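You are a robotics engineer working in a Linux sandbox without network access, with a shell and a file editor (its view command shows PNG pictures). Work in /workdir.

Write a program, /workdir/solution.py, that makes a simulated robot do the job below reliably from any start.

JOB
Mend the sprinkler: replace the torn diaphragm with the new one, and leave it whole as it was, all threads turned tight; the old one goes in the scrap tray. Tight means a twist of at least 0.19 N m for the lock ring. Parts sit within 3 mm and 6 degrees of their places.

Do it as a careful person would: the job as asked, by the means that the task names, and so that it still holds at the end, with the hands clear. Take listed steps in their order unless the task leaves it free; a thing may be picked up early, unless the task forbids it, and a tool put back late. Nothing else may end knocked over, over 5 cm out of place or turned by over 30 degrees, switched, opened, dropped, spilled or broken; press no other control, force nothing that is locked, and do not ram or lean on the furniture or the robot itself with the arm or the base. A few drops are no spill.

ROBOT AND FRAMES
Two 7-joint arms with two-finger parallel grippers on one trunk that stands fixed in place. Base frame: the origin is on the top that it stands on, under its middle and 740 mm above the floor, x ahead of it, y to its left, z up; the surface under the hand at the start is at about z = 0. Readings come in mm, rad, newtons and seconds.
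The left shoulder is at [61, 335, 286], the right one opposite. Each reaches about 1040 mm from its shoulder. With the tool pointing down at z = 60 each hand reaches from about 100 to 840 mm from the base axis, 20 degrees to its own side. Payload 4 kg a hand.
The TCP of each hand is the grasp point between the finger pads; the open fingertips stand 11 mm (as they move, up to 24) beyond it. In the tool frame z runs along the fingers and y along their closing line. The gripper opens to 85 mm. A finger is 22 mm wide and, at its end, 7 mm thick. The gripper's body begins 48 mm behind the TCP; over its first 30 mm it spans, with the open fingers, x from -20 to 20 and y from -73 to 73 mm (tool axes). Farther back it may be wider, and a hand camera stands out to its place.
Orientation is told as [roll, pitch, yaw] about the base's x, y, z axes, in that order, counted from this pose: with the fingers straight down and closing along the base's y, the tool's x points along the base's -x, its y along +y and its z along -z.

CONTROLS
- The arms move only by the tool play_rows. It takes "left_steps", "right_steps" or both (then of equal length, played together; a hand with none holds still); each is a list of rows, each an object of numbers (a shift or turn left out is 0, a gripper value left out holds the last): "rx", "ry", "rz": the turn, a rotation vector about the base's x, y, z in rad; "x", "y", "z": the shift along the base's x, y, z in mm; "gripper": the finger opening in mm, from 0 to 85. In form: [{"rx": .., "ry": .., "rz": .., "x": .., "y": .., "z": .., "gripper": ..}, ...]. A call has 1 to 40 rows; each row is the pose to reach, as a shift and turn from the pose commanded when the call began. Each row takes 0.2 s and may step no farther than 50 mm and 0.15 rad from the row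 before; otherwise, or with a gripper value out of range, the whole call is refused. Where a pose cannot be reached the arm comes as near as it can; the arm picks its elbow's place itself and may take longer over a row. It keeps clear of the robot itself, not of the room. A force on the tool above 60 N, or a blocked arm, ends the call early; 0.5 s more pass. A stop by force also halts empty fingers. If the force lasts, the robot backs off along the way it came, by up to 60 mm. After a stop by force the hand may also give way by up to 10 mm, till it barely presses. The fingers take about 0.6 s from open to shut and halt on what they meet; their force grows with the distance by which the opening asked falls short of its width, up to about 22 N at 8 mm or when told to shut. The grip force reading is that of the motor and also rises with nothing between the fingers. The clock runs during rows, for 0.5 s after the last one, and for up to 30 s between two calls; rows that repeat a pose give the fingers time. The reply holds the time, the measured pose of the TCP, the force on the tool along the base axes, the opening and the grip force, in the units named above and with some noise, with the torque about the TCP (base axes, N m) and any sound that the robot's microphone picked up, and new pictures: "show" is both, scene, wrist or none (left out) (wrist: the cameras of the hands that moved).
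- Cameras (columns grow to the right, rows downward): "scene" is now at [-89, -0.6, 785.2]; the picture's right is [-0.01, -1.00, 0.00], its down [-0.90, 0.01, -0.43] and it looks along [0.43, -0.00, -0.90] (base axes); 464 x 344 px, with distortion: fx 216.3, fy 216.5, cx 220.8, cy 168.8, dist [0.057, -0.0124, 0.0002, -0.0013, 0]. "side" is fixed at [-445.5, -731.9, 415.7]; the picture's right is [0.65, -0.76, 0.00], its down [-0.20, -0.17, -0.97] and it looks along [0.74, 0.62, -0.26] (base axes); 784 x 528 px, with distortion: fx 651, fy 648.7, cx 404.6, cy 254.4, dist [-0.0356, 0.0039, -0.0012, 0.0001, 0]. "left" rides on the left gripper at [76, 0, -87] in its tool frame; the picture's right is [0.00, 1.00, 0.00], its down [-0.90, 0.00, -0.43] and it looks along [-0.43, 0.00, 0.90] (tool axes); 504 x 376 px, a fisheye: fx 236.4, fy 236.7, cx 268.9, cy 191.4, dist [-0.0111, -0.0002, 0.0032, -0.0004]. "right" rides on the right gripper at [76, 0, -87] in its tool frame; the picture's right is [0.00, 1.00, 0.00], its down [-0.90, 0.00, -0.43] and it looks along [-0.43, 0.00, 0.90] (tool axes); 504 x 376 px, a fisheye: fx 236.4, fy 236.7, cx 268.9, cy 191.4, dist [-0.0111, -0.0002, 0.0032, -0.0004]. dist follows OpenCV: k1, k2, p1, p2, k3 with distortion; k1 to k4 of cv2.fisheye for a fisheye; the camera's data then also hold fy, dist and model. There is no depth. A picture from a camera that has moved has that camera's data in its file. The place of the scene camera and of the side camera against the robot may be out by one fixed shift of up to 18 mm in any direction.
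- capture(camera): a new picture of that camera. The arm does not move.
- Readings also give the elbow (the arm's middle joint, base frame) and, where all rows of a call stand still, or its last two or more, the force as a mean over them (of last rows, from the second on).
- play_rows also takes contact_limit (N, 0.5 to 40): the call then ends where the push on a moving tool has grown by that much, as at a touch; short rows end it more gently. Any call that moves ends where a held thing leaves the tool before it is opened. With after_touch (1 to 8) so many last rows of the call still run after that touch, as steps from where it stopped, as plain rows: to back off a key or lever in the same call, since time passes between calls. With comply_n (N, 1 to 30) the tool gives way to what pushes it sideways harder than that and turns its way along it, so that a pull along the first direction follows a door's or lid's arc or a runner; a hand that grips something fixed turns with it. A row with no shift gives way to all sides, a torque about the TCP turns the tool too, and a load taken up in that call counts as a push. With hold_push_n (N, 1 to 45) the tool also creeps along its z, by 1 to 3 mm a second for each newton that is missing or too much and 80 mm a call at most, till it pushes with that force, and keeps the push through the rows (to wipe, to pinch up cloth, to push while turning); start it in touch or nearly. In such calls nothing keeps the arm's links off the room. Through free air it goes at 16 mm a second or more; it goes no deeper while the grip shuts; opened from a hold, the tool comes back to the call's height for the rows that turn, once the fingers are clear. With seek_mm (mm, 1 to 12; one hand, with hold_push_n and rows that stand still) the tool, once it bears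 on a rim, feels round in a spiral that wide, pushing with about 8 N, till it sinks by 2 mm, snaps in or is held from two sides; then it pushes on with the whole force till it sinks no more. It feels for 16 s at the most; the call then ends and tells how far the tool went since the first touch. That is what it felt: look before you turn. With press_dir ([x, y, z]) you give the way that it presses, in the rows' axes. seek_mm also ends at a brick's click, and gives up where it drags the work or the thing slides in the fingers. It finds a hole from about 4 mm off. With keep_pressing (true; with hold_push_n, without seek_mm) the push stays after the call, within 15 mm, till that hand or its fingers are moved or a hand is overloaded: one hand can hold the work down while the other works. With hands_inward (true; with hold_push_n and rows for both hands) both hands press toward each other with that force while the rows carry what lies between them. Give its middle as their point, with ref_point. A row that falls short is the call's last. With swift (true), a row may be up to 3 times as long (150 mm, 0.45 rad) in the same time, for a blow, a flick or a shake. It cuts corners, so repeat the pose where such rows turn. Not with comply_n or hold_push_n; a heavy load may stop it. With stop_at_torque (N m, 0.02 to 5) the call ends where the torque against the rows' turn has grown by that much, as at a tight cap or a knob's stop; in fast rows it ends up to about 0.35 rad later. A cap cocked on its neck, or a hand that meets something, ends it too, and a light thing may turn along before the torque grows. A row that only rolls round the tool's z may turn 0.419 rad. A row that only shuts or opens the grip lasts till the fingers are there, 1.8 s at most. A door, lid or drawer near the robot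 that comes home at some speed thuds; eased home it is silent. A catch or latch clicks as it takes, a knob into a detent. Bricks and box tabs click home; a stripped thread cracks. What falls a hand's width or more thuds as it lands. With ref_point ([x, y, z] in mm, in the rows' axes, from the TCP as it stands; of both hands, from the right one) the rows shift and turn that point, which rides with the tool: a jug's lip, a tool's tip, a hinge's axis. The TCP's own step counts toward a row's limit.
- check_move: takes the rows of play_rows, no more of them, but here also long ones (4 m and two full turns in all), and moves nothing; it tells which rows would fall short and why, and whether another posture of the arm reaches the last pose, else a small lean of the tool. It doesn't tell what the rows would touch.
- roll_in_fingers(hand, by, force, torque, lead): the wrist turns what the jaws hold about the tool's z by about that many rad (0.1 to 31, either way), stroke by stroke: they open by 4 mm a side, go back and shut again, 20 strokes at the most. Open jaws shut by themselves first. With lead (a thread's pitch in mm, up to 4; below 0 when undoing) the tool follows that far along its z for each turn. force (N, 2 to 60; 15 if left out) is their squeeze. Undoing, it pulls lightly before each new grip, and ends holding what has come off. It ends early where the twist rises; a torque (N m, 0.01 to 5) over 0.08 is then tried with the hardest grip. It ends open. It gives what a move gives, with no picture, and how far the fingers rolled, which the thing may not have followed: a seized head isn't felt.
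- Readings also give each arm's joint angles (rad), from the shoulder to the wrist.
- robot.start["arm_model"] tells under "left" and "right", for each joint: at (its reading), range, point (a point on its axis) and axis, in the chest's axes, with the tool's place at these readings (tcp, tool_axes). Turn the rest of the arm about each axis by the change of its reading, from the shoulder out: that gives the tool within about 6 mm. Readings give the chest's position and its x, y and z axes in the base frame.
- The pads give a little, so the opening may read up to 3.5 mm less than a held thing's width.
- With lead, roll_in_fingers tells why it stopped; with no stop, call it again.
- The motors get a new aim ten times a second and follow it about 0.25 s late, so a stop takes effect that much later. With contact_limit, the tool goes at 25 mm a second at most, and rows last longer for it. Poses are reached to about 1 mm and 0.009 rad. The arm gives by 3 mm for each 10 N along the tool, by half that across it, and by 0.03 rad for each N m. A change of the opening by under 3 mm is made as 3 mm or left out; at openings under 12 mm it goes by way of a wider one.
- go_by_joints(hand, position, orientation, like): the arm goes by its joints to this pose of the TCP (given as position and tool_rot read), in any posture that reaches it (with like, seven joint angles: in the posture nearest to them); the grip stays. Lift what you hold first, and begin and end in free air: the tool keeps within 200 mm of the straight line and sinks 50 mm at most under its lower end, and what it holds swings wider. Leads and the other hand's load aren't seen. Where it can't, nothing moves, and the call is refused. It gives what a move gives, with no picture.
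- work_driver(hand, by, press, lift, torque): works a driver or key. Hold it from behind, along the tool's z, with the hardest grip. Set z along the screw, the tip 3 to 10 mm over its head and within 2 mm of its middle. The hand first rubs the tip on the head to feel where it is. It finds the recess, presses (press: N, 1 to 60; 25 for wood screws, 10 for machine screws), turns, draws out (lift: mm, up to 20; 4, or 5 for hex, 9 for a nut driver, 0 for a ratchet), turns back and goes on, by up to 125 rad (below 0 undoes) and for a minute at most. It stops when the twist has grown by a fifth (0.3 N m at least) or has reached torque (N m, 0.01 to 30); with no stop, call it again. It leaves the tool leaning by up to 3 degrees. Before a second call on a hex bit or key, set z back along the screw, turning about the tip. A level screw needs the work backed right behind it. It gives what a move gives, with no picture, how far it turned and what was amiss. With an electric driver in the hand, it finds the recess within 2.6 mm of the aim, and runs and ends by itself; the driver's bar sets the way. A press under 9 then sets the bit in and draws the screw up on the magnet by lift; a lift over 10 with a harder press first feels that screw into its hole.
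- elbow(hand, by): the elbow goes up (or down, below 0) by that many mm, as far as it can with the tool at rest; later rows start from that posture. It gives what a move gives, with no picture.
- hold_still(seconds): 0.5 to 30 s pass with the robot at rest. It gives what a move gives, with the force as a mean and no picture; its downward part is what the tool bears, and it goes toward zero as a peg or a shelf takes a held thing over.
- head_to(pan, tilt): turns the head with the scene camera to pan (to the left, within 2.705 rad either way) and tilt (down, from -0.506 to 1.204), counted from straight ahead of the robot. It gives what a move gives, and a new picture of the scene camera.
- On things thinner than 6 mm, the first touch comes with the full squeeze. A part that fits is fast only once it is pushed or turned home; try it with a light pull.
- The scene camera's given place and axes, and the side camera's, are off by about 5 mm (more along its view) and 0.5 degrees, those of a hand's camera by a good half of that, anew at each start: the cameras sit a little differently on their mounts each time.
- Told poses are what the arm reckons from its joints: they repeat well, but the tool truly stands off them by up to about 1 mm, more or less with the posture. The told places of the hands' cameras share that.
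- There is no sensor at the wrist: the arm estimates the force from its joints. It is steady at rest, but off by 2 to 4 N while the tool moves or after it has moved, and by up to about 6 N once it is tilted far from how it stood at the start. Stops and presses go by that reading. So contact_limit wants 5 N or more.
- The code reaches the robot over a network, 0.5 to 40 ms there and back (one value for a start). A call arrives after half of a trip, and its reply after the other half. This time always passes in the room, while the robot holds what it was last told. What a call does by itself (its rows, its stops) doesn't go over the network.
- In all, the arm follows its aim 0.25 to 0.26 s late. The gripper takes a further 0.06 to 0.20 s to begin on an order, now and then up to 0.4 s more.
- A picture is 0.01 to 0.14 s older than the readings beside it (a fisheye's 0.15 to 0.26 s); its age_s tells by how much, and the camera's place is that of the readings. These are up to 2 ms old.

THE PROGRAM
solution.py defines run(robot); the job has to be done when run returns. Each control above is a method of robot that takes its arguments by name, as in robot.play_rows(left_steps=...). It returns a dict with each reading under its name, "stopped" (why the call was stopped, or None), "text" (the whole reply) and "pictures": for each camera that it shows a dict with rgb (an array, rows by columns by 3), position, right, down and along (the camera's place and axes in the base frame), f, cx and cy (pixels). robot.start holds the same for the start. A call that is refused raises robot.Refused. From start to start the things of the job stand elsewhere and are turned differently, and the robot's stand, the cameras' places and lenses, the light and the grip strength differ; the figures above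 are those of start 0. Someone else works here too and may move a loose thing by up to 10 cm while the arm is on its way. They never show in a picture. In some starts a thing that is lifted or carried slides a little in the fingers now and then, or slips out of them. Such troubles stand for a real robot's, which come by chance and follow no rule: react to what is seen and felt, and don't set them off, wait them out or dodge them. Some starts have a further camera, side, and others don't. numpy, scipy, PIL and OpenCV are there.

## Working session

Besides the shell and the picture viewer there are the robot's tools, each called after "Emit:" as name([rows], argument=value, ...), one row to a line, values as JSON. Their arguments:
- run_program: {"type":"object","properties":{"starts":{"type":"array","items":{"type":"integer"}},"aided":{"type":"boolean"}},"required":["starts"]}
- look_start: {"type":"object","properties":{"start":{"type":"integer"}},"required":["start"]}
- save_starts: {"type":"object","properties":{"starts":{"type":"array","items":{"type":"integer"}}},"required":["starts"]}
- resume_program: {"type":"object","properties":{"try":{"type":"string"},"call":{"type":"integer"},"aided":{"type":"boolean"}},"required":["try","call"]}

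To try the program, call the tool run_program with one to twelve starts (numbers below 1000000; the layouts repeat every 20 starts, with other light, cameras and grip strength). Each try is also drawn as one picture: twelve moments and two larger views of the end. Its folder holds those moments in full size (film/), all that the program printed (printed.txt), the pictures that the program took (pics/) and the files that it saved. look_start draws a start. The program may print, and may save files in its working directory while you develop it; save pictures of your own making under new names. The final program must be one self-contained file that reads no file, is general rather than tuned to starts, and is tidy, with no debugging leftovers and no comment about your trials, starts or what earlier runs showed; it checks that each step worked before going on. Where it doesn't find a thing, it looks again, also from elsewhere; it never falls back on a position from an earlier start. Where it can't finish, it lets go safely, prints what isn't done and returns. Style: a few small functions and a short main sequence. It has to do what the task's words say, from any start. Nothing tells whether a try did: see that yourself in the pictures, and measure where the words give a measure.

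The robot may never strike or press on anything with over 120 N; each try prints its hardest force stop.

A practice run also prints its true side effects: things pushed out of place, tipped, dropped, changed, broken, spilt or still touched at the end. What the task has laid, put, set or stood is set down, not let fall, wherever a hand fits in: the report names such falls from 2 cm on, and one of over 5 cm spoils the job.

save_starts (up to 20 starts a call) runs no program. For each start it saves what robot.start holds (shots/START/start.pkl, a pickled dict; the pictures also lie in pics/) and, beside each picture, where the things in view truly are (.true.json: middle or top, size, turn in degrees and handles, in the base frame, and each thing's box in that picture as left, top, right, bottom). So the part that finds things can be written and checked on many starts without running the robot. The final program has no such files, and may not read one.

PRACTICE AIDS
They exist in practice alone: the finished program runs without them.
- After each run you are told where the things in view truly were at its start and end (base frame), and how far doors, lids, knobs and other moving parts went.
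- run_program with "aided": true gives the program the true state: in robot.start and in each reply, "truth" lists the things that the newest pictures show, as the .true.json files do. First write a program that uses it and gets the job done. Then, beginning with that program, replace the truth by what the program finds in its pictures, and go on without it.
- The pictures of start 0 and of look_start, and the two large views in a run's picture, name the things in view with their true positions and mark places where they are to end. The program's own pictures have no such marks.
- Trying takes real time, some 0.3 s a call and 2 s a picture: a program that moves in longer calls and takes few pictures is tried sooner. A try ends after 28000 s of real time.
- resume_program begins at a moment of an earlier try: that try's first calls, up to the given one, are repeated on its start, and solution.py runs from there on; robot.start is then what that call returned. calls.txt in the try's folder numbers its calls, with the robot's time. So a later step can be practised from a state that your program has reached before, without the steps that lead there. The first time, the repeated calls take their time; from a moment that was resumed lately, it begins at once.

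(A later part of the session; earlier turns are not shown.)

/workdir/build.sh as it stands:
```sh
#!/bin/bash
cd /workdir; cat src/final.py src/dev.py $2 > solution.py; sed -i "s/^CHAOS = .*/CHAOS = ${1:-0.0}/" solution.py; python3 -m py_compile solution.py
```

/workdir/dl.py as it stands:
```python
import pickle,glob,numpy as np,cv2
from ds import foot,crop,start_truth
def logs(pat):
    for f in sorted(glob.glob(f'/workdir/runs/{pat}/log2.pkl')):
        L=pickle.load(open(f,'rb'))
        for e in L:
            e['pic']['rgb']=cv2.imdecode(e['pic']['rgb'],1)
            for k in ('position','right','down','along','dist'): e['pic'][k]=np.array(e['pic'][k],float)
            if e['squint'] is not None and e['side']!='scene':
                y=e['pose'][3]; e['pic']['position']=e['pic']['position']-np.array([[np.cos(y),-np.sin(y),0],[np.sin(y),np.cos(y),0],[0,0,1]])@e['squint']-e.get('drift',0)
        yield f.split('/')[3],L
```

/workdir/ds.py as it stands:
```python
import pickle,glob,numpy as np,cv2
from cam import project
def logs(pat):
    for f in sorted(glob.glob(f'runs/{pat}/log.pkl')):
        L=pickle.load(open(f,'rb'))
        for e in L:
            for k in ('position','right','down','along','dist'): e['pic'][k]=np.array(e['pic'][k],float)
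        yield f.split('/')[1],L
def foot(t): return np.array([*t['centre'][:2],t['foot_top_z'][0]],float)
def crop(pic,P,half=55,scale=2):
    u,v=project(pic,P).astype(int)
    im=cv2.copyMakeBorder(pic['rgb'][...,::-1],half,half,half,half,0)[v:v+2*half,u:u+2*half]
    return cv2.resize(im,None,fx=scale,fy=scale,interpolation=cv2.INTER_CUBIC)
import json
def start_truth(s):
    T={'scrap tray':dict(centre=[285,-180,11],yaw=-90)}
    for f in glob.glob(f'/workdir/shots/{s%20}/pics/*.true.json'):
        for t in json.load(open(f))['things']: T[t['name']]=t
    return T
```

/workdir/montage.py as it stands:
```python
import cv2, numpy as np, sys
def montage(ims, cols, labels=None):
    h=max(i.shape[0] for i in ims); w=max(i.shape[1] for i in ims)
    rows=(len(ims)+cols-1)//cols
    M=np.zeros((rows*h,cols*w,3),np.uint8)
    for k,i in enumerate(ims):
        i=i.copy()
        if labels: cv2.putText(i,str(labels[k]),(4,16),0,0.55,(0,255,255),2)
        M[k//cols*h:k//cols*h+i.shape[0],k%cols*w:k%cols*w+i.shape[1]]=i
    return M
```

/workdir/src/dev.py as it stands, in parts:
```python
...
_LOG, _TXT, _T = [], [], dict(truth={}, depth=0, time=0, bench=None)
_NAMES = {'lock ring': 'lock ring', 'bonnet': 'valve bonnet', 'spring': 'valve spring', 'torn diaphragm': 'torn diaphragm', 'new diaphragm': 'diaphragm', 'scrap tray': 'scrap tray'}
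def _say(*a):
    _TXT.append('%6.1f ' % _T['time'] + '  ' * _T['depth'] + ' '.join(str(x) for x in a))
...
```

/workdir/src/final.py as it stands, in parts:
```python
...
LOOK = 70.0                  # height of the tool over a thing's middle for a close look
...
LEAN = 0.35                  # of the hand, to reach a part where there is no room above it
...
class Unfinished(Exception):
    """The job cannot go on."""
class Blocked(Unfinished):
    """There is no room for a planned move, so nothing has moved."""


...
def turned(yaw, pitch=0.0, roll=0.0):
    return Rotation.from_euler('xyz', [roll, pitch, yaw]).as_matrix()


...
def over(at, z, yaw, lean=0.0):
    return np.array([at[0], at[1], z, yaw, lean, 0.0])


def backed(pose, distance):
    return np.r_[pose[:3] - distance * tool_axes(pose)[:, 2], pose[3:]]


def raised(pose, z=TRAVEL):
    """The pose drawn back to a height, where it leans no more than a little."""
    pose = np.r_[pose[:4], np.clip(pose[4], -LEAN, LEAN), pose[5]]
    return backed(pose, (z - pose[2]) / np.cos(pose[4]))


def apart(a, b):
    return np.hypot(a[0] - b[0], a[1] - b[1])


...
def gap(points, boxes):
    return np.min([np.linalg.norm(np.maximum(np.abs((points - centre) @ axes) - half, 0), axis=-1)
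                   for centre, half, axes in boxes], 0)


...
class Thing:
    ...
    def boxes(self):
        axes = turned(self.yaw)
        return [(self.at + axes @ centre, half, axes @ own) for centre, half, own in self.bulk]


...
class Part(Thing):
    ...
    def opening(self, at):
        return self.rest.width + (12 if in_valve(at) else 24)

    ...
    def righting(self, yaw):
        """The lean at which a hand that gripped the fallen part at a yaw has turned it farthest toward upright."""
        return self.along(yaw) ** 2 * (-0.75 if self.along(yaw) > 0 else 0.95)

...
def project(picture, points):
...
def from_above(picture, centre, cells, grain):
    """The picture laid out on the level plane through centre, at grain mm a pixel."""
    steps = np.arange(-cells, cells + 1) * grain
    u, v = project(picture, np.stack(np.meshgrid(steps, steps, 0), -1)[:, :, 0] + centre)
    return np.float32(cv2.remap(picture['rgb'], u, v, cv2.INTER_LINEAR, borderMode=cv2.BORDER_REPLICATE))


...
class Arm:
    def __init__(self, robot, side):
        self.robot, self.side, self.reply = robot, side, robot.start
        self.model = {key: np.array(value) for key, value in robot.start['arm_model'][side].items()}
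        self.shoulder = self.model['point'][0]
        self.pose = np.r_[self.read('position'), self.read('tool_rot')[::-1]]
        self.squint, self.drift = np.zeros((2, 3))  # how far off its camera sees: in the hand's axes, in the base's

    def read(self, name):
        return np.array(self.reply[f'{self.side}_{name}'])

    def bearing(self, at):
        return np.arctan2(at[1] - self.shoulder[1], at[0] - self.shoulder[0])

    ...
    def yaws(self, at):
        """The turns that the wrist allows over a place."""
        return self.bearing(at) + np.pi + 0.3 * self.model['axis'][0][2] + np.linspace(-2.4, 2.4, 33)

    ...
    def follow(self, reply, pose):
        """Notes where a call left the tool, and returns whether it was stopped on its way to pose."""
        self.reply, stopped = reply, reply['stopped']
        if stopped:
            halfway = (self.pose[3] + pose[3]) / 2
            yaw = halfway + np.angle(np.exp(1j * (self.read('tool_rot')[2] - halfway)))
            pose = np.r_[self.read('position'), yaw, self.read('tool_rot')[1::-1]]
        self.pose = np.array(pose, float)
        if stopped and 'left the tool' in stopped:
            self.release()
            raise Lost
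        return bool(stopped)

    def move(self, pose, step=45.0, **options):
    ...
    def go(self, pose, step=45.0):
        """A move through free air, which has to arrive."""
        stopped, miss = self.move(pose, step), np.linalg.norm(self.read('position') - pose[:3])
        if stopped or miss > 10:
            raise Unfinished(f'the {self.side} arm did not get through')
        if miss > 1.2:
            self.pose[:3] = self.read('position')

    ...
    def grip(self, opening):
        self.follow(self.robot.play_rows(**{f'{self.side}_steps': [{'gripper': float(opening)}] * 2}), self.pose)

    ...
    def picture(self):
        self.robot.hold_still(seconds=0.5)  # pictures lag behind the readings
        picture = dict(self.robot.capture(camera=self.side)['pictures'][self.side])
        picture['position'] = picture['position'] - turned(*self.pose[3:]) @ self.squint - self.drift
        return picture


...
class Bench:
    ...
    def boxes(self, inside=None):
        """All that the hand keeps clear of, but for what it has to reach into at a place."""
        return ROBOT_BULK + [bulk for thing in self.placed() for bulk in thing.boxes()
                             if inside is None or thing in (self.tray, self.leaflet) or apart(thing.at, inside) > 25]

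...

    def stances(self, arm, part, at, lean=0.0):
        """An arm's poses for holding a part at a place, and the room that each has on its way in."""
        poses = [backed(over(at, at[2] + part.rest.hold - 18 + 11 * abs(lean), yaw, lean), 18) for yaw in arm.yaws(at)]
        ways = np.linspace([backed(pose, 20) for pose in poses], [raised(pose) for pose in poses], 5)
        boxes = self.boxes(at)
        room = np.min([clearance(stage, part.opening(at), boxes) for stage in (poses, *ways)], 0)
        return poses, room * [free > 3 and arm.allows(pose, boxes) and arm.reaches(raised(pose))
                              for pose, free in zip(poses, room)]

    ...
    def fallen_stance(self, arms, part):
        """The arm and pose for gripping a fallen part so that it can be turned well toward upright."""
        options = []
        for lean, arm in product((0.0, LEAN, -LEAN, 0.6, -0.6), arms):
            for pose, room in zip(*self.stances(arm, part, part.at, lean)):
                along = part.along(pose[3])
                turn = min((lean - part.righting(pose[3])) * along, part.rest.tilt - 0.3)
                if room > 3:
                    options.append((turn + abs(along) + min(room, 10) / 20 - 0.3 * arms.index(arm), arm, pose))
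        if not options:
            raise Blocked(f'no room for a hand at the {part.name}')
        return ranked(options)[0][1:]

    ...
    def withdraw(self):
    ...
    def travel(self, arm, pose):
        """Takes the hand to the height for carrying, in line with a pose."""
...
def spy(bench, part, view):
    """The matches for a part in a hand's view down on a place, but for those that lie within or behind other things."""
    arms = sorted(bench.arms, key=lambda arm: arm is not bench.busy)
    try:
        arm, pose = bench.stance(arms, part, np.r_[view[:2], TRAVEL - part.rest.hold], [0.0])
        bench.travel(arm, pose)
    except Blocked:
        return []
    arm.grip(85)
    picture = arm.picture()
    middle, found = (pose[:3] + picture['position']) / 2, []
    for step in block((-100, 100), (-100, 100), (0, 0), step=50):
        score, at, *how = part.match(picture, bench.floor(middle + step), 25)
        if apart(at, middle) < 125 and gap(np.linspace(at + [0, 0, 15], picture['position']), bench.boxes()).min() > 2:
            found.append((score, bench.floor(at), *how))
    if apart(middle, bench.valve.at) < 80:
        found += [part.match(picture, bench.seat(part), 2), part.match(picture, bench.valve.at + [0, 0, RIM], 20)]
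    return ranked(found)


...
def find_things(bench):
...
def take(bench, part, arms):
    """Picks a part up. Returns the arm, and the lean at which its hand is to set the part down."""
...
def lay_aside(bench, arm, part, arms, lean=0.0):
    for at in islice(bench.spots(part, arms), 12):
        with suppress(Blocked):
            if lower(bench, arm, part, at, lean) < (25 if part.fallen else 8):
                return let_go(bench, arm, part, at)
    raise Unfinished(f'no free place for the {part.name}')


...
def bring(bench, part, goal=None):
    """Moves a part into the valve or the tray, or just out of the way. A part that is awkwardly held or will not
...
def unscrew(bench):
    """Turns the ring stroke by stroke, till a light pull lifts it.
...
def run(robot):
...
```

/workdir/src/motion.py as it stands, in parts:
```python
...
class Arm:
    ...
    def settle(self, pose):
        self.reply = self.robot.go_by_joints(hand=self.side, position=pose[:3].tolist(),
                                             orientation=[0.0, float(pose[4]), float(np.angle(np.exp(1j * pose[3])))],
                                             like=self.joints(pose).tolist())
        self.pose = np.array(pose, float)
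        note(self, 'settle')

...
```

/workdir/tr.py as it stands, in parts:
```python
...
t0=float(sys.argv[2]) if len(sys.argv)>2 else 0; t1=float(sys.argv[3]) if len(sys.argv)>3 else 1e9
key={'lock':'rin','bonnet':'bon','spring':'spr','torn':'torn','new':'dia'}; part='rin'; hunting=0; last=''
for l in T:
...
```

```bash
cd /workdir && cat > t23.py <<'P'
from dl import *
from montage import montage
import sys
ims=[]
def add(run,name,ks=None,n=7,R=110):
    L=dict(logs(run))[run]; c=0
    for k,e in enumerate(L):
        t=e['truth'].get(name)
        if not t or e['pose'] is None or e['side']=='scene' or (ks and k not in ks): continue
        mid=(e['pose'][:3]+e['pic']['position'])/2
        if t['centre'][2]<35 and np.hypot(*(np.array(t['centre'][:2])-mid[:2]))<R and c<n:
            i=cv2.resize(crop(e['pic'],np.array(t['centre'],float),40,2),(180,180)); cv2.putText(i,'%s:%d'%(run[-2:],k),(2,14),0,.5,(0,0,255)); ims.append(i); c+=1
add('026_start30','torn diaphragm',n=4,R=140)
add('026_start47','torn diaphragm',range(128,140),n=4)
add('026_start47','valve spring',range(9,128),n=4,R=160)
add('026_start23','valve spring',range(28,60),n=6)
add('026_start41','valve spring',(22,24,25,26,44,45,47,48,49,50))
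cv2.imwrite('v/a.png',montage(ims,7))
P
python3 t23.py; grep -n -A6 "^ 558.3" runs/026_start23/trace.txt | cut -c1-200;  grep -n -A6 "^ 425.8.*fit" runs/026_start41/trace.txt | cut -c1-200; tail -12 runs/026_start23/trace.txt | cut -c1-200
```

```text
227: 558.3       PIC 30 #360 right dia[420, 40, 58] spr[521, -18, -2]/90 bon[460, -60, 0] rin[420, 181, 0] torn[220, -86, 4] tra[220, -85, 0]
228: 558.3       = fit 0.44 [519.82 -18.12   0.  ] rest 1 heading 0
229- 559.6     . #361    [532.3 -48.7  63.5] yaw -1.190 w 38.5 F [2.8 1.4 0.7] Tz 0.25
230- 561.8     . #362 [10]   [524.8 -28.8  31.6] yaw -1.192 w 38.9 F [ 1.3 -1.8  5.1] Tz 0.09
231- 564.9   !! take Lost 
232- 564.9   hunt  spring
233- 566.3     . #365    [541.3 -74.3 165.4] yaw -1.197 w 11.9 F [2.  2.2 0.5] Tz 0.16
234- 572.7     PIC 31 #370 right dia[420, 40, 58] spr[514, -17, -2]/90 bon[460, -60, 0] rin[420, 181, 0] torn[220, -86, 4] tra[220, -85, 0]
174: 425.8       = fit 0.48 [110.82 -86.57   0.  ] rest 1 heading 45
175- 427.0     . #267    [137.2 -66.7  62.9] yaw 0.640 w 38.5 F [-1.   0.8  2. ] Tz -0.11
176- 429.2     . #268 [10]   [118.8 -80.5  29.5] yaw 0.644 w 38.5 F [0.4 1.6 1.3] Tz -0.09
177- 431.6   !! take Lost 
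178- 431.6   hunt  spring
179- 433.0     . #271    [158.2 -50.6 165.1] yaw 0.642 w 12.0 F [-1.6  0.2  1. ] Tz -0.08
180- 438.1     POSTURE 0.58 [ 1.56  0.41  0.19  1.84 -0.09  0.9  -0.21] [ 1.14  0.45 -0.39  1.82  0.22  0.92 -0.51] left
3276.9       = fit 0.28 [ 558.77 -496.52    0.  ] 
3276.9     !! sight Lost 
3276.9     = swing (1.70,4.70)
3287.7     POSTURE 0.64 [-0.84  0.97 -1.03  1.2   0.81  1.38  1.44] [-0.59  0.78 -0.39  1.21  0.29  1.2   1.76] right
3288.6     sight right spring [ 592.76 -549.47   27.      4.7     0.      0.  ]
3289.5     !! sight Unfinished the right arm did not get through
3289.5   !! hunt Unfinished the right arm did not get through
3289.5 !! bring Unfinished the right arm did not get through
3289.5 leave 
3292.2   . #2056 53.0   [ 599.5 -548.6   92.2] yaw -1.578 w 52.9 F [-0.4  1.8  0.4] Tz 0.15
3294.0   = door [ 560.  -480.   165.     4.7    0.     0. ]
3302.7 END cpu 641 valve [419.84  40.05   0.  ] squint [array([-1.6 , -0.77,  0.  ]), array([-0.07, -0.71,  0.  ])] right
```

View /workdir/v/a.png

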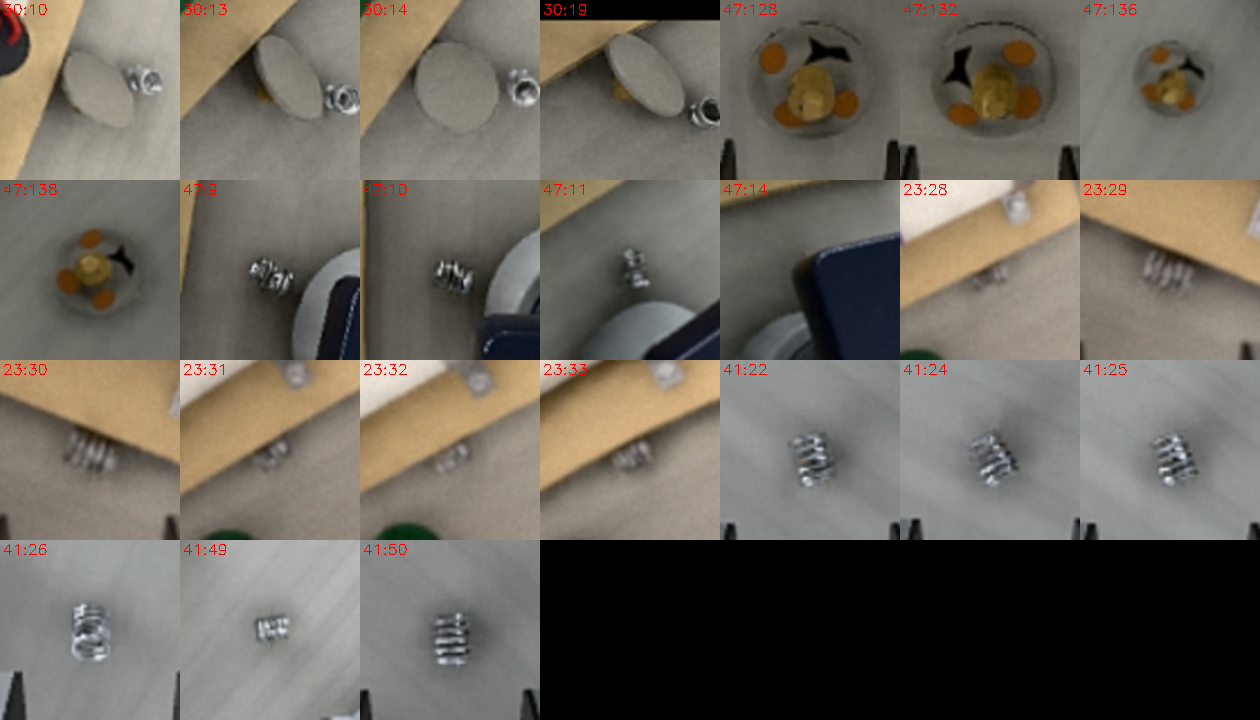

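```bash
cd /workdir && python3 - <<'P'
s=open('src/final.py').read()
def rep(a,b,n=1):
    global s
    assert s.count(a)==n,(s.count(a),a)
    s=s.replace(a,b)
rep('''    """There is no room for a planned move, so nothing has moved."""''','''    """A move lacks room or reach; another one may do."""''')
rep('''    def stances(self, arm, part, at, lean=0.0):
        """An arm's poses for holding a part at a place, and the room that each has on its way in."""
        poses = [backed(over(at, at[2] + part.rest.hold - 18 + 11 * abs(lean), yaw, lean), 18) for yaw in arm.yaws(at)]
''','''    def stances(self, arm, part, at, lean=0.0, aside=0.0):
        """An arm's poses for holding a part at a place, and the room that each has on its way in."""
        z = at[2] + part.rest.hold - 18 + 11 * abs(lean)
        poses = [backed(over(at + aside * turned(yaw)[:, 0], z, yaw, lean), 18) for yaw in arm.yaws(at)]
''')
rep('''        options = []
        for lean, arm in product((0.0, LEAN, -LEAN, 0.6, -0.6), arms):
            for pose, room in zip(*self.stances(arm, part, part.at, lean)):
                along = part.along(pose[3])
                turn = min((lean - part.righting(pose[3])) * along, part.rest.tilt - 0.3)
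                if room > 3:
                    options.append((turn + abs(along) + min(room, 10) / 20 - 0.3 * arms.index(arm), arm, pose))
''','''        options, leans = [], (0.0, LEAN, -LEAN) + (0.6, -0.6) * (part.rest.tilt > 2)
        for lean, aside, arm in product(leans, (0, 8, -8), arms):
            for pose, room in zip(*self.stances(arm, part, part.at, lean, aside)):
                turn = (lean - part.righting(pose[3])) * part.along(pose[3])
                if room > 3:
                    options.append((turn + min(room, 10) / 20 - abs(aside) / 8 - 0.3 * arms.index(arm), arm, pose))
''')
rep('''        stopped, miss = self.move(pose, step), np.linalg.norm(self.read('position') - pose[:3])
        if stopped or miss > 10:
            raise Unfinished(f'the {self.side} arm did not get through')
        if miss > 1.2:
''','''        if self.move(pose, step):
            raise Unfinished(f'the {self.side} arm was stopped')
        miss = np.linalg.norm(self.read('position') - pose[:3])
        if miss > 10:
            self.settle(pose)
            raise Blocked(f'the {self.side} arm fell short')
        if miss > 1.2:
''')
rep('''        self.reply, stopped = reply, reply['stopped']
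        if stopped:
            halfway = (self.pose[3] + pose[3]) / 2
            yaw = halfway + np.angle(np.exp(1j * (self.read('tool_rot')[2] - halfway)))
            pose = np.r_[self.read('position'), yaw, self.read('tool_rot')[1::-1]]
        self.pose = np.array(pose, float)
''','''        self.reply, stopped = reply, reply['stopped']
        self.pose = self.measured((self.pose[3] + pose[3]) / 2) if stopped else np.array(pose, float)
''')
rep("            self.settle(pose)\n","            self.pose = self.measured(pose[3])\n")
rep('''        self.pose = np.r_[self.read('position'), self.read('tool_rot')[::-1]]
''','''        self.pose = self.measured(0.0)
''')
rep('''    def bearing(self, at):''','''    def measured(self, yaw):
        """The pose as it reads, within half a turn of a yaw."""
        roll, lean, reading = self.read('tool_rot')
        return np.r_[self.read('position'), yaw + np.angle(np.exp(1j * (reading - yaw))), lean, roll]

    def bearing(self, at):''')
rep('''            raise Unfinished(f'the {self.side} arm did not get through')
''','''            raise Unfinished(f'the {self.side} arm was stopped')
''')
rep('''        if apart(at, middle) < 125 and gap(np.linspace(at + [0, 0, 15], picture['position']), bench.boxes()).min() > 2:
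''','''        hidden = gap(np.linspace(at + [0, 0, 15], picture['position']), bench.boxes()).min() < 2
        if apart(at, middle) < 125 and at[0] < 620 and abs(at[1]) < 440 and not hidden:
''')
open('src/final.py','w').write(s)
P
cat > src/exp3.py <<'P'

def truth(robot, arm, part, label=None):
    robot.hold_still(seconds=0.5)
    T = {t['name']: t for t in robot.capture(camera=arm.side)['truth']}
    _LOG[-1]['label'] = label
    return T.get(_NAMES[part.name])
def shots(b, arm, part, n=4):
    at = part.at; label = (part.name, part.rests.index(part.rest), part.heading)
    P, room = b.stances(arm, part, at + [0, 0, 40]); P = [p for p, r in zip(P, room) if r > 12]
    for p in [P[int(k)] for k in np.linspace(0, len(P) - 1, n)] if P else []:
        with suppress(Blocked):
            b.travel(arm, p); arm.grip(85); truth(b.robot, arm, part, label); arm.grip(part.opening(at))
            arm.go(raised(p, part.height / 2 + LOOK)); truth(b.robot, arm, part, label)
def _run(robot):
    global sight
    b = Bench(robot); find_things(b); unscrew(b)
    for p in b.parts[:3]: bring(b, p)
    arm, part = b.arms[0], b.torn
    sight = lambda *a: None
    bring(b, part); shots(b, arm, part, 3)
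    _st = Bench.stance
    Bench.stance = lambda s, arms, p, at, leans=(-LEAN, -0.2): _st(s, arms, p, at, leans)
    take(b, part, [arm]); Bench.stance = _st
    part.rest = part.rests[1]; lay_aside(b, arm, part, [arm], 0.95); part.heading = arm.pose[3]
    arm.go(raised(arm.pose, 90)); t = truth(b.robot, arm, part); part.at = np.r_[t['centre'][:2], 0.]
    _say('NOW', t['centre'], t['tilt'], part.heading); shots(b, arm, part, 6)
    b.withdraw()
P
./build.sh 0 src/exp3.py
```

```text
(no output)
```

Emit:
run_program(starts=[41,47,23,34], aided=true)

```text
start 41: the program ran to its end; ended at 400 s after 258 calls; force stops 0; side effects: none; picture: runs/027_start41/film.png
truly, at the start (base frame, mm): diaphragm middle [171.0, -133.0, 11.0], turned -86.0 degrees; valve bonnet middle [260.0, 120.0, 80.0], turned -90.0 degrees; lock ring middle [260.0, 120.0, 60.0], turned -90.0 degrees; valve scrap top [385.0, -80.0, 4.0], turned -90.0 degrees; scrap tray middle [385.0, -80.0, 11.0], turned -90.0 degrees; leaflet middle [604.0, 216.0, 133.0], turned -87.0 degrees
truly, at the end (base frame, mm): diaphragm middle [171.0, -133.0, 11.0], turned -86.0 degrees; valve bonnet middle [400.0, 240.0, 19.0], turned -92.0 degrees; lock ring middle [400.0, 120.0, 10.0], turned -146.0 degrees; torn diaphragm middle [431.0, 321.0, 11.0], turned -90.0 degrees; valve scrap top [385.0, -80.0, 4.0], turned -90.0 degrees; long divider middle [331.0, -810.0, 24.0], turned -90.0 degrees; long divider middle [298.0, -810.0, 24.0], turned -90.0 degrees; short divider middle [265.0, -810.0, 24.0], turned -90.0 degrees; short divider middle [232.0, -810.0, 24.0], turned -90.0 degrees; slotted block middle [265.0, -810.0, 9.0], turned -90.0 degrees; name plate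 middle [199.0, -810.0, 25.0], turned -90.0 degrees

start 47: the program ran to its end; ended at 400 s after 260 calls; force stops 0; side effects: none; picture: runs/027_start47/film.png
truly, at the start (base frame, mm): diaphragm middle [108.0, -150.0, 11.0], turned 24.0 degrees; valve bonnet middle [160.0, 70.0, 80.0], turned -90.0 degrees; lock ring middle [160.0, 70.0, 60.0], turned -90.0 degrees; valve scrap top [245.0, -157.0, 4.0], turned 92.0 degrees; leaflet middle [477.0, 46.0, 133.0], turned -101.0 degrees; scrap tray middle [245.0, -157.0, 11.0], turned 92.0 degrees
truly, at the end (base frame, mm): diaphragm middle [108.0, -150.0, 11.0], turned 24.0 degrees; valve spring middle [320.0, 180.0, 8.0], turned -94.0 degrees; valve bonnet middle [280.0, -20.0, 19.0], turned -88.0 degrees; lock ring middle [300.0, 80.0, 10.0], turned -123.0 degrees; torn diaphragm middle [420.0, 342.0, 11.0], turned -83.0 degrees; valve scrap top [245.0, -157.0, 4.0], turned 92.0 degrees

start 23: the program ran to its end; ended at 420 s after 263 calls; force stops 0; side effects: none; picture: runs/027_start23/film.png
truly, at the start (base frame, mm): diaphragm middle [230.0, 127.0, 11.0], turned 146.0 degrees; valve bonnet middle [420.0, 40.0, 80.0], turned 180.0 degrees; lock ring middle [420.0, 40.0, 60.0], turned 180.0 degrees; valve scrap top [220.0, -85.0, 4.0], turned 180.0 degrees; leaflet middle [538.0, -237.0, 133.0], turned 172.0 degrees; scrap tray middle [220.0, -85.0, 11.0], turned 180.0 degrees
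truly, at the end (base frame, mm): diaphragm middle [230.0, 127.0, 11.0], turned 146.0 degrees; valve bonnet middle [460.0, -60.0, 19.0], turned -175.0 degrees; lock ring middle [420.0, 180.0, 10.0], turned 132.0 degrees; torn diaphragm middle [252.0, 214.0, 11.0], turned 151.0 degrees; valve scrap top [220.0, -85.0, 4.0], turned 180.0 degrees

start 34: the program ran to its end; ended at 408 s after 259 calls; force stops 0; side effects: none; picture: runs/027_start34/film.png
truly, at the start (base frame, mm): diaphragm middle [402.0, 147.0, 11.0], turned 45.0 degrees; valve bonnet middle [260.0, 120.0, 80.0], turned -90.0 degrees; lock ring middle [260.0, 120.0, 60.0], turned -90.0 degrees; valve scrap top [385.0, -80.0, 4.0], turned -90.0 degrees; leaflet middle [597.0, 97.0, 133.0], turned -85.0 degrees; scrap tray middle [385.0, -80.0, 11.0], turned -90.0 degrees
truly, at the end (base frame, mm): diaphragm middle [402.0, 147.0, 11.0], turned 45.0 degrees; valve spring middle [161.0, -19.0, 8.0], turned -66.0 degrees; valve bonnet middle [400.0, 240.0, 19.0], turned -90.0 degrees; lock ring middle [380.0, 60.0, 10.0], turned -144.0 degrees; torn diaphragm middle [242.0, -118.0, 11.0], turned -21.0 degrees; valve scrap top [385.0, -80.0, 4.0], turned -90.0 degrees; long divider middle [331.0, -810.0, 24.0], turned -90.0 degrees; long divider middle [298.0, -810.0, 24.0], turned -90.0 degrees; short divider middle [265.0, -810.0, 24.0], turned -90.0 degrees; short divider middle [232.0, -810.0, 24.0], turned -90.0 degrees; slotted block middle [265.0, -810.0, 9.0], turned -90.0 degrees; name plate middle [199.0, -810.0, 25.0], turned -90.0 degrees
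```

```bash
cd /workdir && cat > t24.py <<'P'
from dl import *
exec(open('src/final.py').read())
from montage import montage
ims=[]
for n,L in logs('027*'):
    for e in L:
        t=e['truth'].get('torn diaphragm')
        if not t or not e.get('label') or e['pose'][2]>120: continue
        im=from_above(e['pic'],np.r_[t['centre'][:2],3.],150,0.2)
        M=cv2.getRotationMatrix2D((150,150),t['yaw'],1); ims.append(cv2.warpAffine(im,M,(301,301)))
print(len(ims))
m=np.median(ims,0)
m=cv2.resize(np.uint8(np.clip(m*1.3,0,255))[...,::-1],(602,602))
for k in range(-30,31,10):
    cv2.line(m,(301+k*10,0),(301+k*10,602),(0,0,255),1); cv2.line(m,(0,301+k*10),(602,301+k*10),(0,0,255),1)
cv2.imwrite('v/a.png',m)
med=np.median(ims,0); print(med[10,10],med[150,240],med[150,150])
P
python3 t24.py; sed -i 's/leans=(-LEAN, -0.2)/leans=(-0.65, -0.6)/; s/shots(b, arm, part, 3)$/pass/' src/exp3.py; sed -i 's/bring(b, part); pass/bring(b, part)/' src/exp3.py; ./build.sh 0 src/exp3.py
```

```text
36
[0. 0. 0.] [112.45703  105.854004  97.      ] [129. 101.  53.]
```

View /workdir/v/a.png

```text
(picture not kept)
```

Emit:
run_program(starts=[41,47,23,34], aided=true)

```text
start 41: the program ran to its end; ended at 370 s after 228 calls; force stops 0; side effects: none; picture: runs/028_start41/film.png
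truly, at the start (base frame, mm): diaphragm middle [171.0, -133.0, 11.0], turned -86.0 degrees; valve bonnet middle [260.0, 120.0, 80.0], turned -90.0 degrees; lock ring middle [260.0, 120.0, 60.0], turned -90.0 degrees; valve scrap top [385.0, -80.0, 4.0], turned -90.0 degrees; scrap tray middle [385.0, -80.0, 11.0], turned -90.0 degrees; leaflet middle [604.0, 216.0, 133.0], turned -87.0 degrees
truly, at the end (base frame, mm): diaphragm middle [171.0, -133.0, 11.0], turned -86.0 degrees; valve spring middle [160.0, -20.0, 8.0], turned -65.0 degrees; valve bonnet middle [400.0, 240.0, 19.0], turned -92.0 degrees; lock ring middle [400.0, 119.0, 10.0], turned -146.0 degrees; torn diaphragm middle [407.0, 16.0, 10.0], turned -133.0 degrees; valve scrap top [385.0, -80.0, 4.0], turned -90.0 degrees; long divider middle [331.0, -810.0, 24.0], turned -90.0 degrees; long divider middle [298.0, -810.0, 24.0], turned -90.0 degrees; short divider middle [265.0, -810.0, 24.0], turned -90.0 degrees; short divider middle [232.0, -810.0, 24.0], turned -90.0 degrees; slotted block middle [265.0, -810.0, 9.0], turned -90.0 degrees; name plate middle [199.0, -810.0, 25.0], turned -90.0 degrees

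start 47: the program ran to its end; ended at 363 s after 229 calls; force stops 0; side effects: none; picture: runs/028_start47/film.png
truly, at the start (base frame, mm): diaphragm middle [108.0, -150.0, 11.0], turned 24.0 degrees; valve bonnet middle [160.0, 70.0, 80.0], turned -90.0 degrees; lock ring middle [160.0, 70.0, 60.0], turned -90.0 degrees; valve scrap top [245.0, -157.0, 4.0], turned 92.0 degrees; leaflet middle [477.0, 46.0, 133.0], turned -101.0 degrees; scrap tray middle [245.0, -157.0, 11.0], turned 92.0 degrees
truly, at the end (base frame, mm): diaphragm middle [108.0, -150.0, 11.0], turned 24.0 degrees; valve spring middle [320.0, 180.0, 8.0], turned -94.0 degrees; valve bonnet middle [280.0, -21.0, 19.0], turned -88.0 degrees; lock ring middle [300.0, 80.0, 10.0], turned -122.0 degrees; torn diaphragm middle [420.0, 370.0, 10.0], turned -173.0 degrees; valve scrap top [245.0, -157.0, 4.0], turned 92.0 degrees

start 23: the program ran to its end; ended at 382 s after 233 calls; force stops 0; side effects: none; picture: runs/028_start23/film.png
truly, at the start (base frame, mm): diaphragm middle [230.0, 127.0, 11.0], turned 146.0 degrees; valve bonnet middle [420.0, 40.0, 80.0], turned 180.0 degrees; lock ring middle [420.0, 40.0, 60.0], turned 180.0 degrees; valve scrap top [220.0, -85.0, 4.0], turned 180.0 degrees; leaflet middle [538.0, -237.0, 133.0], turned 172.0 degrees; scrap tray middle [220.0, -85.0, 11.0], turned 180.0 degrees
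truly, at the end (base frame, mm): diaphragm middle [230.0, 127.0, 11.0], turned 146.0 degrees; valve bonnet middle [379.0, -52.0, 19.0], turned -174.0 degrees; lock ring middle [420.0, 180.0, 10.0], turned 132.0 degrees; torn diaphragm middle [268.0, 216.0, 10.0], turned -110.0 degrees; valve scrap top [220.0, -85.0, 4.0], turned 180.0 degrees

start 34: the program ran to its end; ended at 1877 s after 943 calls; force stops 0; side effects: none; picture: runs/028_start34/film.png
truly, at the start (base frame, mm): diaphragm middle [402.0, 147.0, 11.0], turned 45.0 degrees; valve bonnet middle [260.0, 120.0, 80.0], turned -90.0 degrees; lock ring middle [260.0, 120.0, 60.0], turned -90.0 degrees; valve scrap top [385.0, -80.0, 4.0], turned -90.0 degrees; leaflet middle [597.0, 97.0, 133.0], turned -85.0 degrees; scrap tray middle [385.0, -80.0, 11.0], turned -90.0 degrees
truly, at the end (base frame, mm): diaphragm middle [402.0, 147.0, 11.0], turned 45.0 degrees; valve spring middle [98.0, -29.0, 7.0], turned -91.0 degrees; valve bonnet middle [400.0, 240.0, 19.0], turned -88.0 degrees; lock ring middle [380.0, 60.0, 10.0], turned -141.0 degrees; torn diaphragm middle [241.0, -138.0, 11.0], turned -11.0 degrees; valve scrap top [385.0, -80.0, 4.0], turned -90.0 degrees; scrap tray middle [385.0, -80.0, 11.0], turned -90.0 degrees; long divider middle [331.0, -810.0, 24.0], turned -90.0 degrees; long divider middle [298.0, -810.0, 24.0], turned -90.0 degrees; short divider middle [265.0, -810.0, 24.0], turned -90.0 degrees; short divider middle [232.0, -810.0, 24.0], turned -90.0 degrees; slotted block middle [265.0, -810.0, 9.0], turned -90.0 degrees; name plate middle [199.0, -810.0, 25.0], turned -90.0 degrees
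ine 938, in g
    r = f(*a, **k)
  File "solution.py", line 751, in lay_aside
    if lower(bench, arm, part, at, lean) < (25 if part.fallen else 8):
       ~~~~~^^^^^^^^^^^^^^^^^^^^^^^^^^^^
  File "solution.py", line 938, in g
    r = f(*a, **k)
  File "solution.py", line 736, in lower
    arm.move(backed(pose, -6), step=3, contact_limit=6)
    ~~~~~~~~^^^^^^^^^^^^^^^^^^^^^^^^^^^^^^^^^^^^^^^^^^^
  File "solution.py", line 376, in move
    return self.follow(self.robot.play_rows(**{f'{self.side}_steps': rows}, **options), pose)
           ~~~~~~~~~~~^^^^^^^^^^^^^^^^^^^^^^^^^^^^^^^^^^^^^^^^^^^^^^^^^^^^^^^^^^^^^^^^^^^^^^^
  File "solution.py", line 364, in follow
    raise Lost
<run_path>.Lost
```

```bash
cd /workdir; python3 tr.py 028_start34 200 | cut -c1-170 | head -50; grep -n "NOW" runs/028*/trace.txt; python3 tr.py 028_start23 200 | cut -c1-170 | head
```

```text
runs/028_start23/trace.txt:107: 309.6 NOW [268.0, 216.0, 10.0] 135 3.593185307179587
runs/028_start41/trace.txt:103: 292.1 NOW [407.0, 16.0, 10.0] 136 4.419185307179586
runs/028_start47/trace.txt:104: 295.1 NOW [420.0, 370.0, 10.0] 135 1.571
  200.5 = fit 0.83 [420.47 180.52 0.] P7 #96 rin[420, 180, 0]
200.5 bring bonnet
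213.6 = take (right,0.00)
  222.3 lower right [460. -60. 0.] 0.00 -> 0.10
  225.6 = fit 0.86 [460.12 -60.14 0.] P8 #115 bon[460, -60, 0]
225.6 bring spring
237.2 = take (right,0.00)
  246.6 lower right [320. 160. 0.] 0.00 -> 0.10
  249.7 = fit 0.66 [320.65 162.46 0.] P9 #134 spr[320, 160, 0]
249.7 bring torn diaphragmTraceback (most recent call last):
  File "/workdir/tr.py", line 23, in <module>
    elif s.startswith('= lower'): print(' ',w[0],'lower',lo,'->',w[3])
                                                         ^^
NameError: name 'lo' is not defined. Did you mean: 'l'?
```

```bash
cd /workdir && sed -i "s/hunting=0; last=''/hunting=0; last=''; lo=''/" tr.py && python3 tr.py 028_start34 205 | cut -c1-170 | head -40; echo; grep -n "NOTE\|take \|lower\|hunt\|!!" runs/028_start34/trace.txt | cut -c1-200 | head -50
```

```text
  206.2 lower  -> 0.10
  209.4 = fit 0.87 [399.43 239.43 0.] P8 #109 bon[400, 240, 0]
209.4 bring spring
220.6 = take (left,0.00)
223.3 NOTE play_rows ['heard: thud']
224.4 !! lower Lost
  256.8 = fit 0.59 [115.21 -32.65 0.] P11 #140 spr[98, -29, -3]/90
  264.7 = fit 0.49 [101.9 -41.94 0.] P12 #147 spr[98, -29, -3]/90
  276.0 = fit 0.46 [97.93 -29.21 0.] rest 1 heading 0 P13 #154 spr[98, -29, -3]/90
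  290.9 = fit 0.58 [114.16 -32.72 0.] P14 #162 spr[98, -29, -3]/90
  298.8 = fit 0.37 [95.62 -30.61 0.] rest 1 heading 14 P15 #169 spr[98, -29, -3]/90
  298.8 hunt 2 views 0.36 last ['0.36'] 0.36,[99.28 -29.91 0.],0.00,tilt90)  P15 #169 spr[98, -29, -3]/90
  320.5 = fit 0.38 [101.4 -30.66 0.] rest 1 heading 344 P17 #182 spr[98, -29, -3]/90
  343.0 = fit 0.52 [115.21 -38.38 0.] P19 #195 spr[98, -29, -3]/90
  354.0 = fit 0.39 [107.17 -28.21 0.] rest 1 heading 0 P20 #202 spr[98, -29, -3]/90
  409.6 = fit 0.14 [205.82 75.28 12.] rest 1 heading 90 P23 #227 spr[98, -29, -3]/90
1081.0 !! take Lost
  1237.2 = fit 0.29 [223.71 -43.6 12.] P71 #616 spr[98, -29, -3]/90
  1237.2 hunt 10 views 0.58 last ['0.58'] 0.58,[99.65 -28.98 0.],0.00,tilt0)  P71 #616 spr[98, -29, -3]/90
1765.4 = take (left,0.00)
  1774.9 lower left [160. -20. 0.] 0.00 -> 4.50
  1778.2 = fit 0.49 [168.83 -35.7 0.] P105 #881 spr[98, -29, -3]/90
1778.2 bring torn diaphragm
1789.3 !! take Lost
  1854.5 hunt 4 views 0.43 last ['0.43'] 0.43,[153.5 -8.99 0.],0.00,tilt135)  P109 #918 torn[162, -19, 0]
1866.0 = take (left,0.55)
1877.0 !! lower Lost
  File "solution.py", line 1016, in run
  File "solution.py", line 1046, in _run
    part.rest = part.rests[1]; lay_aside(b, arm, part, [arm], 0.95); part.heading = arm.pose[3]
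  File "solution.py", line 938, in g
    r = f(*a, **k)
  File "solution.py", line 751, in lay_aside
    if lower(bench, arm, part, at, lean) < (25 if part.fallen else 8):
  File "solution.py", line 938, in g
    r = f(*a, **k)
  File "solution.py", line 736, in lower
    arm.move(backed(pose, -6), step=3, contact_limit=6)
  File "solution.py", line 376, in move
    return self.follow(self.robot.play_rows(**{f'{self.side}_steps': rows}, **options), pose)

45: 158.5   take  lock ring (left,right)
48: 171.7   = take (left,0.00)
50: 171.7     lower  left lock ring [380.  60.   0.] 0.00
52: 180.0     = lower 0.40
58: 183.3   take  bonnet (left,right)
60: 195.7   = take (left,0.00)
62: 195.7     lower  left bonnet [400. 240.   0.] 0.00
64: 206.2     = lower 0.10
70: 209.4   take  spring (left,right)
72: 220.6   = take (left,0.00)
74: 220.6     lower  left spring [160. -20.   0.] 0.00
75: 223.3       NOTE play_rows ['heard: thud']
77: 224.4     !! lower Lost 
78: 224.4   !! lay_aside Lost 
79: 224.4   hunt  spring
101: 298.8     !! sight Lost 
108: 320.5     !! sight Lost 
119: 354.0     !! sight Lost 
131: 409.6     !! sight Lost 
227: 994.4     !! door Blocked no way out for the left arm
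242:1074.6   = hunt (left,([250.71 118.91  89.     2.01   0.     0.  ]))
243:1074.6   take  spring (left,right)
245:1081.0   !! take Lost 
246:1081.0   hunt  spring
274:1237.2     !! sight Lost 
332:1559.2     !! door Blocked no way out for the left arm
366:1755.9   = hunt (left,([254.84 117.58  89.     2.01   0.     0.  ]))
367:1755.9   take  spring (left,right)
369:1765.4   = take (left,0.00)
371:1765.4     lower  left spring [160. -20.   0.] 0.00
374:1774.9     = lower 4.50
380:1778.2   take  torn diaphragm (left,right)
382:1789.3   !! take Lost 
383:1789.3   hunt  torn diaphragm
396:1854.5   = hunt (left,([158.21 -12.97  26.76   2.44  -0.35   0.  ]))
397:1854.5 take  torn diaphragm (left)
399:1866.0 = take (left,0.55)
401:1866.0   lower  left torn diaphragm [ 220. -120.    0.] 0.95
404:1877.0   !! lower Lost 
405:1877.0 !! lay_aside Lost 
416:    if lower(bench, arm, part, at, lean) < (25 if part.fallen else 8):
420:  File "solution.py", line 736, in lower
```

```bash
cd /workdir && python3 - <<'P'
from dl import *
from montage import montage
exec(open('src/final.py').read())
L=dict(logs('028_start34'))['028_start34']; ims=[]
fits={11:(115.2,-32.6),12:(101.9,-41.9),13:(97.9,-29.2),14:(114.2,-32.7),15:(95.6,-30.6),17:(101.4,-30.7),19:(115.2,-38.4),20:(107,-28),9:None,10:None,16:None,18:None}
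for k,f in fits.items():
    e=L[k]; im=e['pic']['rgb'][...,::-1].copy()
    if f:
        u,v=project(e['pic'],np.array([*f,8.])); cv2.circle(im,(int(u),int(v)),3,(0,0,255),-1)
    u,v=project(e['pic'],np.array([98,-29,7.])); u,v=int(np.clip(u,110,394)),int(np.clip(v,110,266))
    im=cv2.resize(im[v-110:v+110,u-110:u+110],(300,300)); cv2.putText(im,'%d z%d l%.2f'%(k,e['pose'][2],e['pose'][4]),(2,14),0,.5,(0,0,255)); ims.append(im)
cv2.imwrite('v/a.png',montage(ims,4))
P
```

```text
(no output)
```

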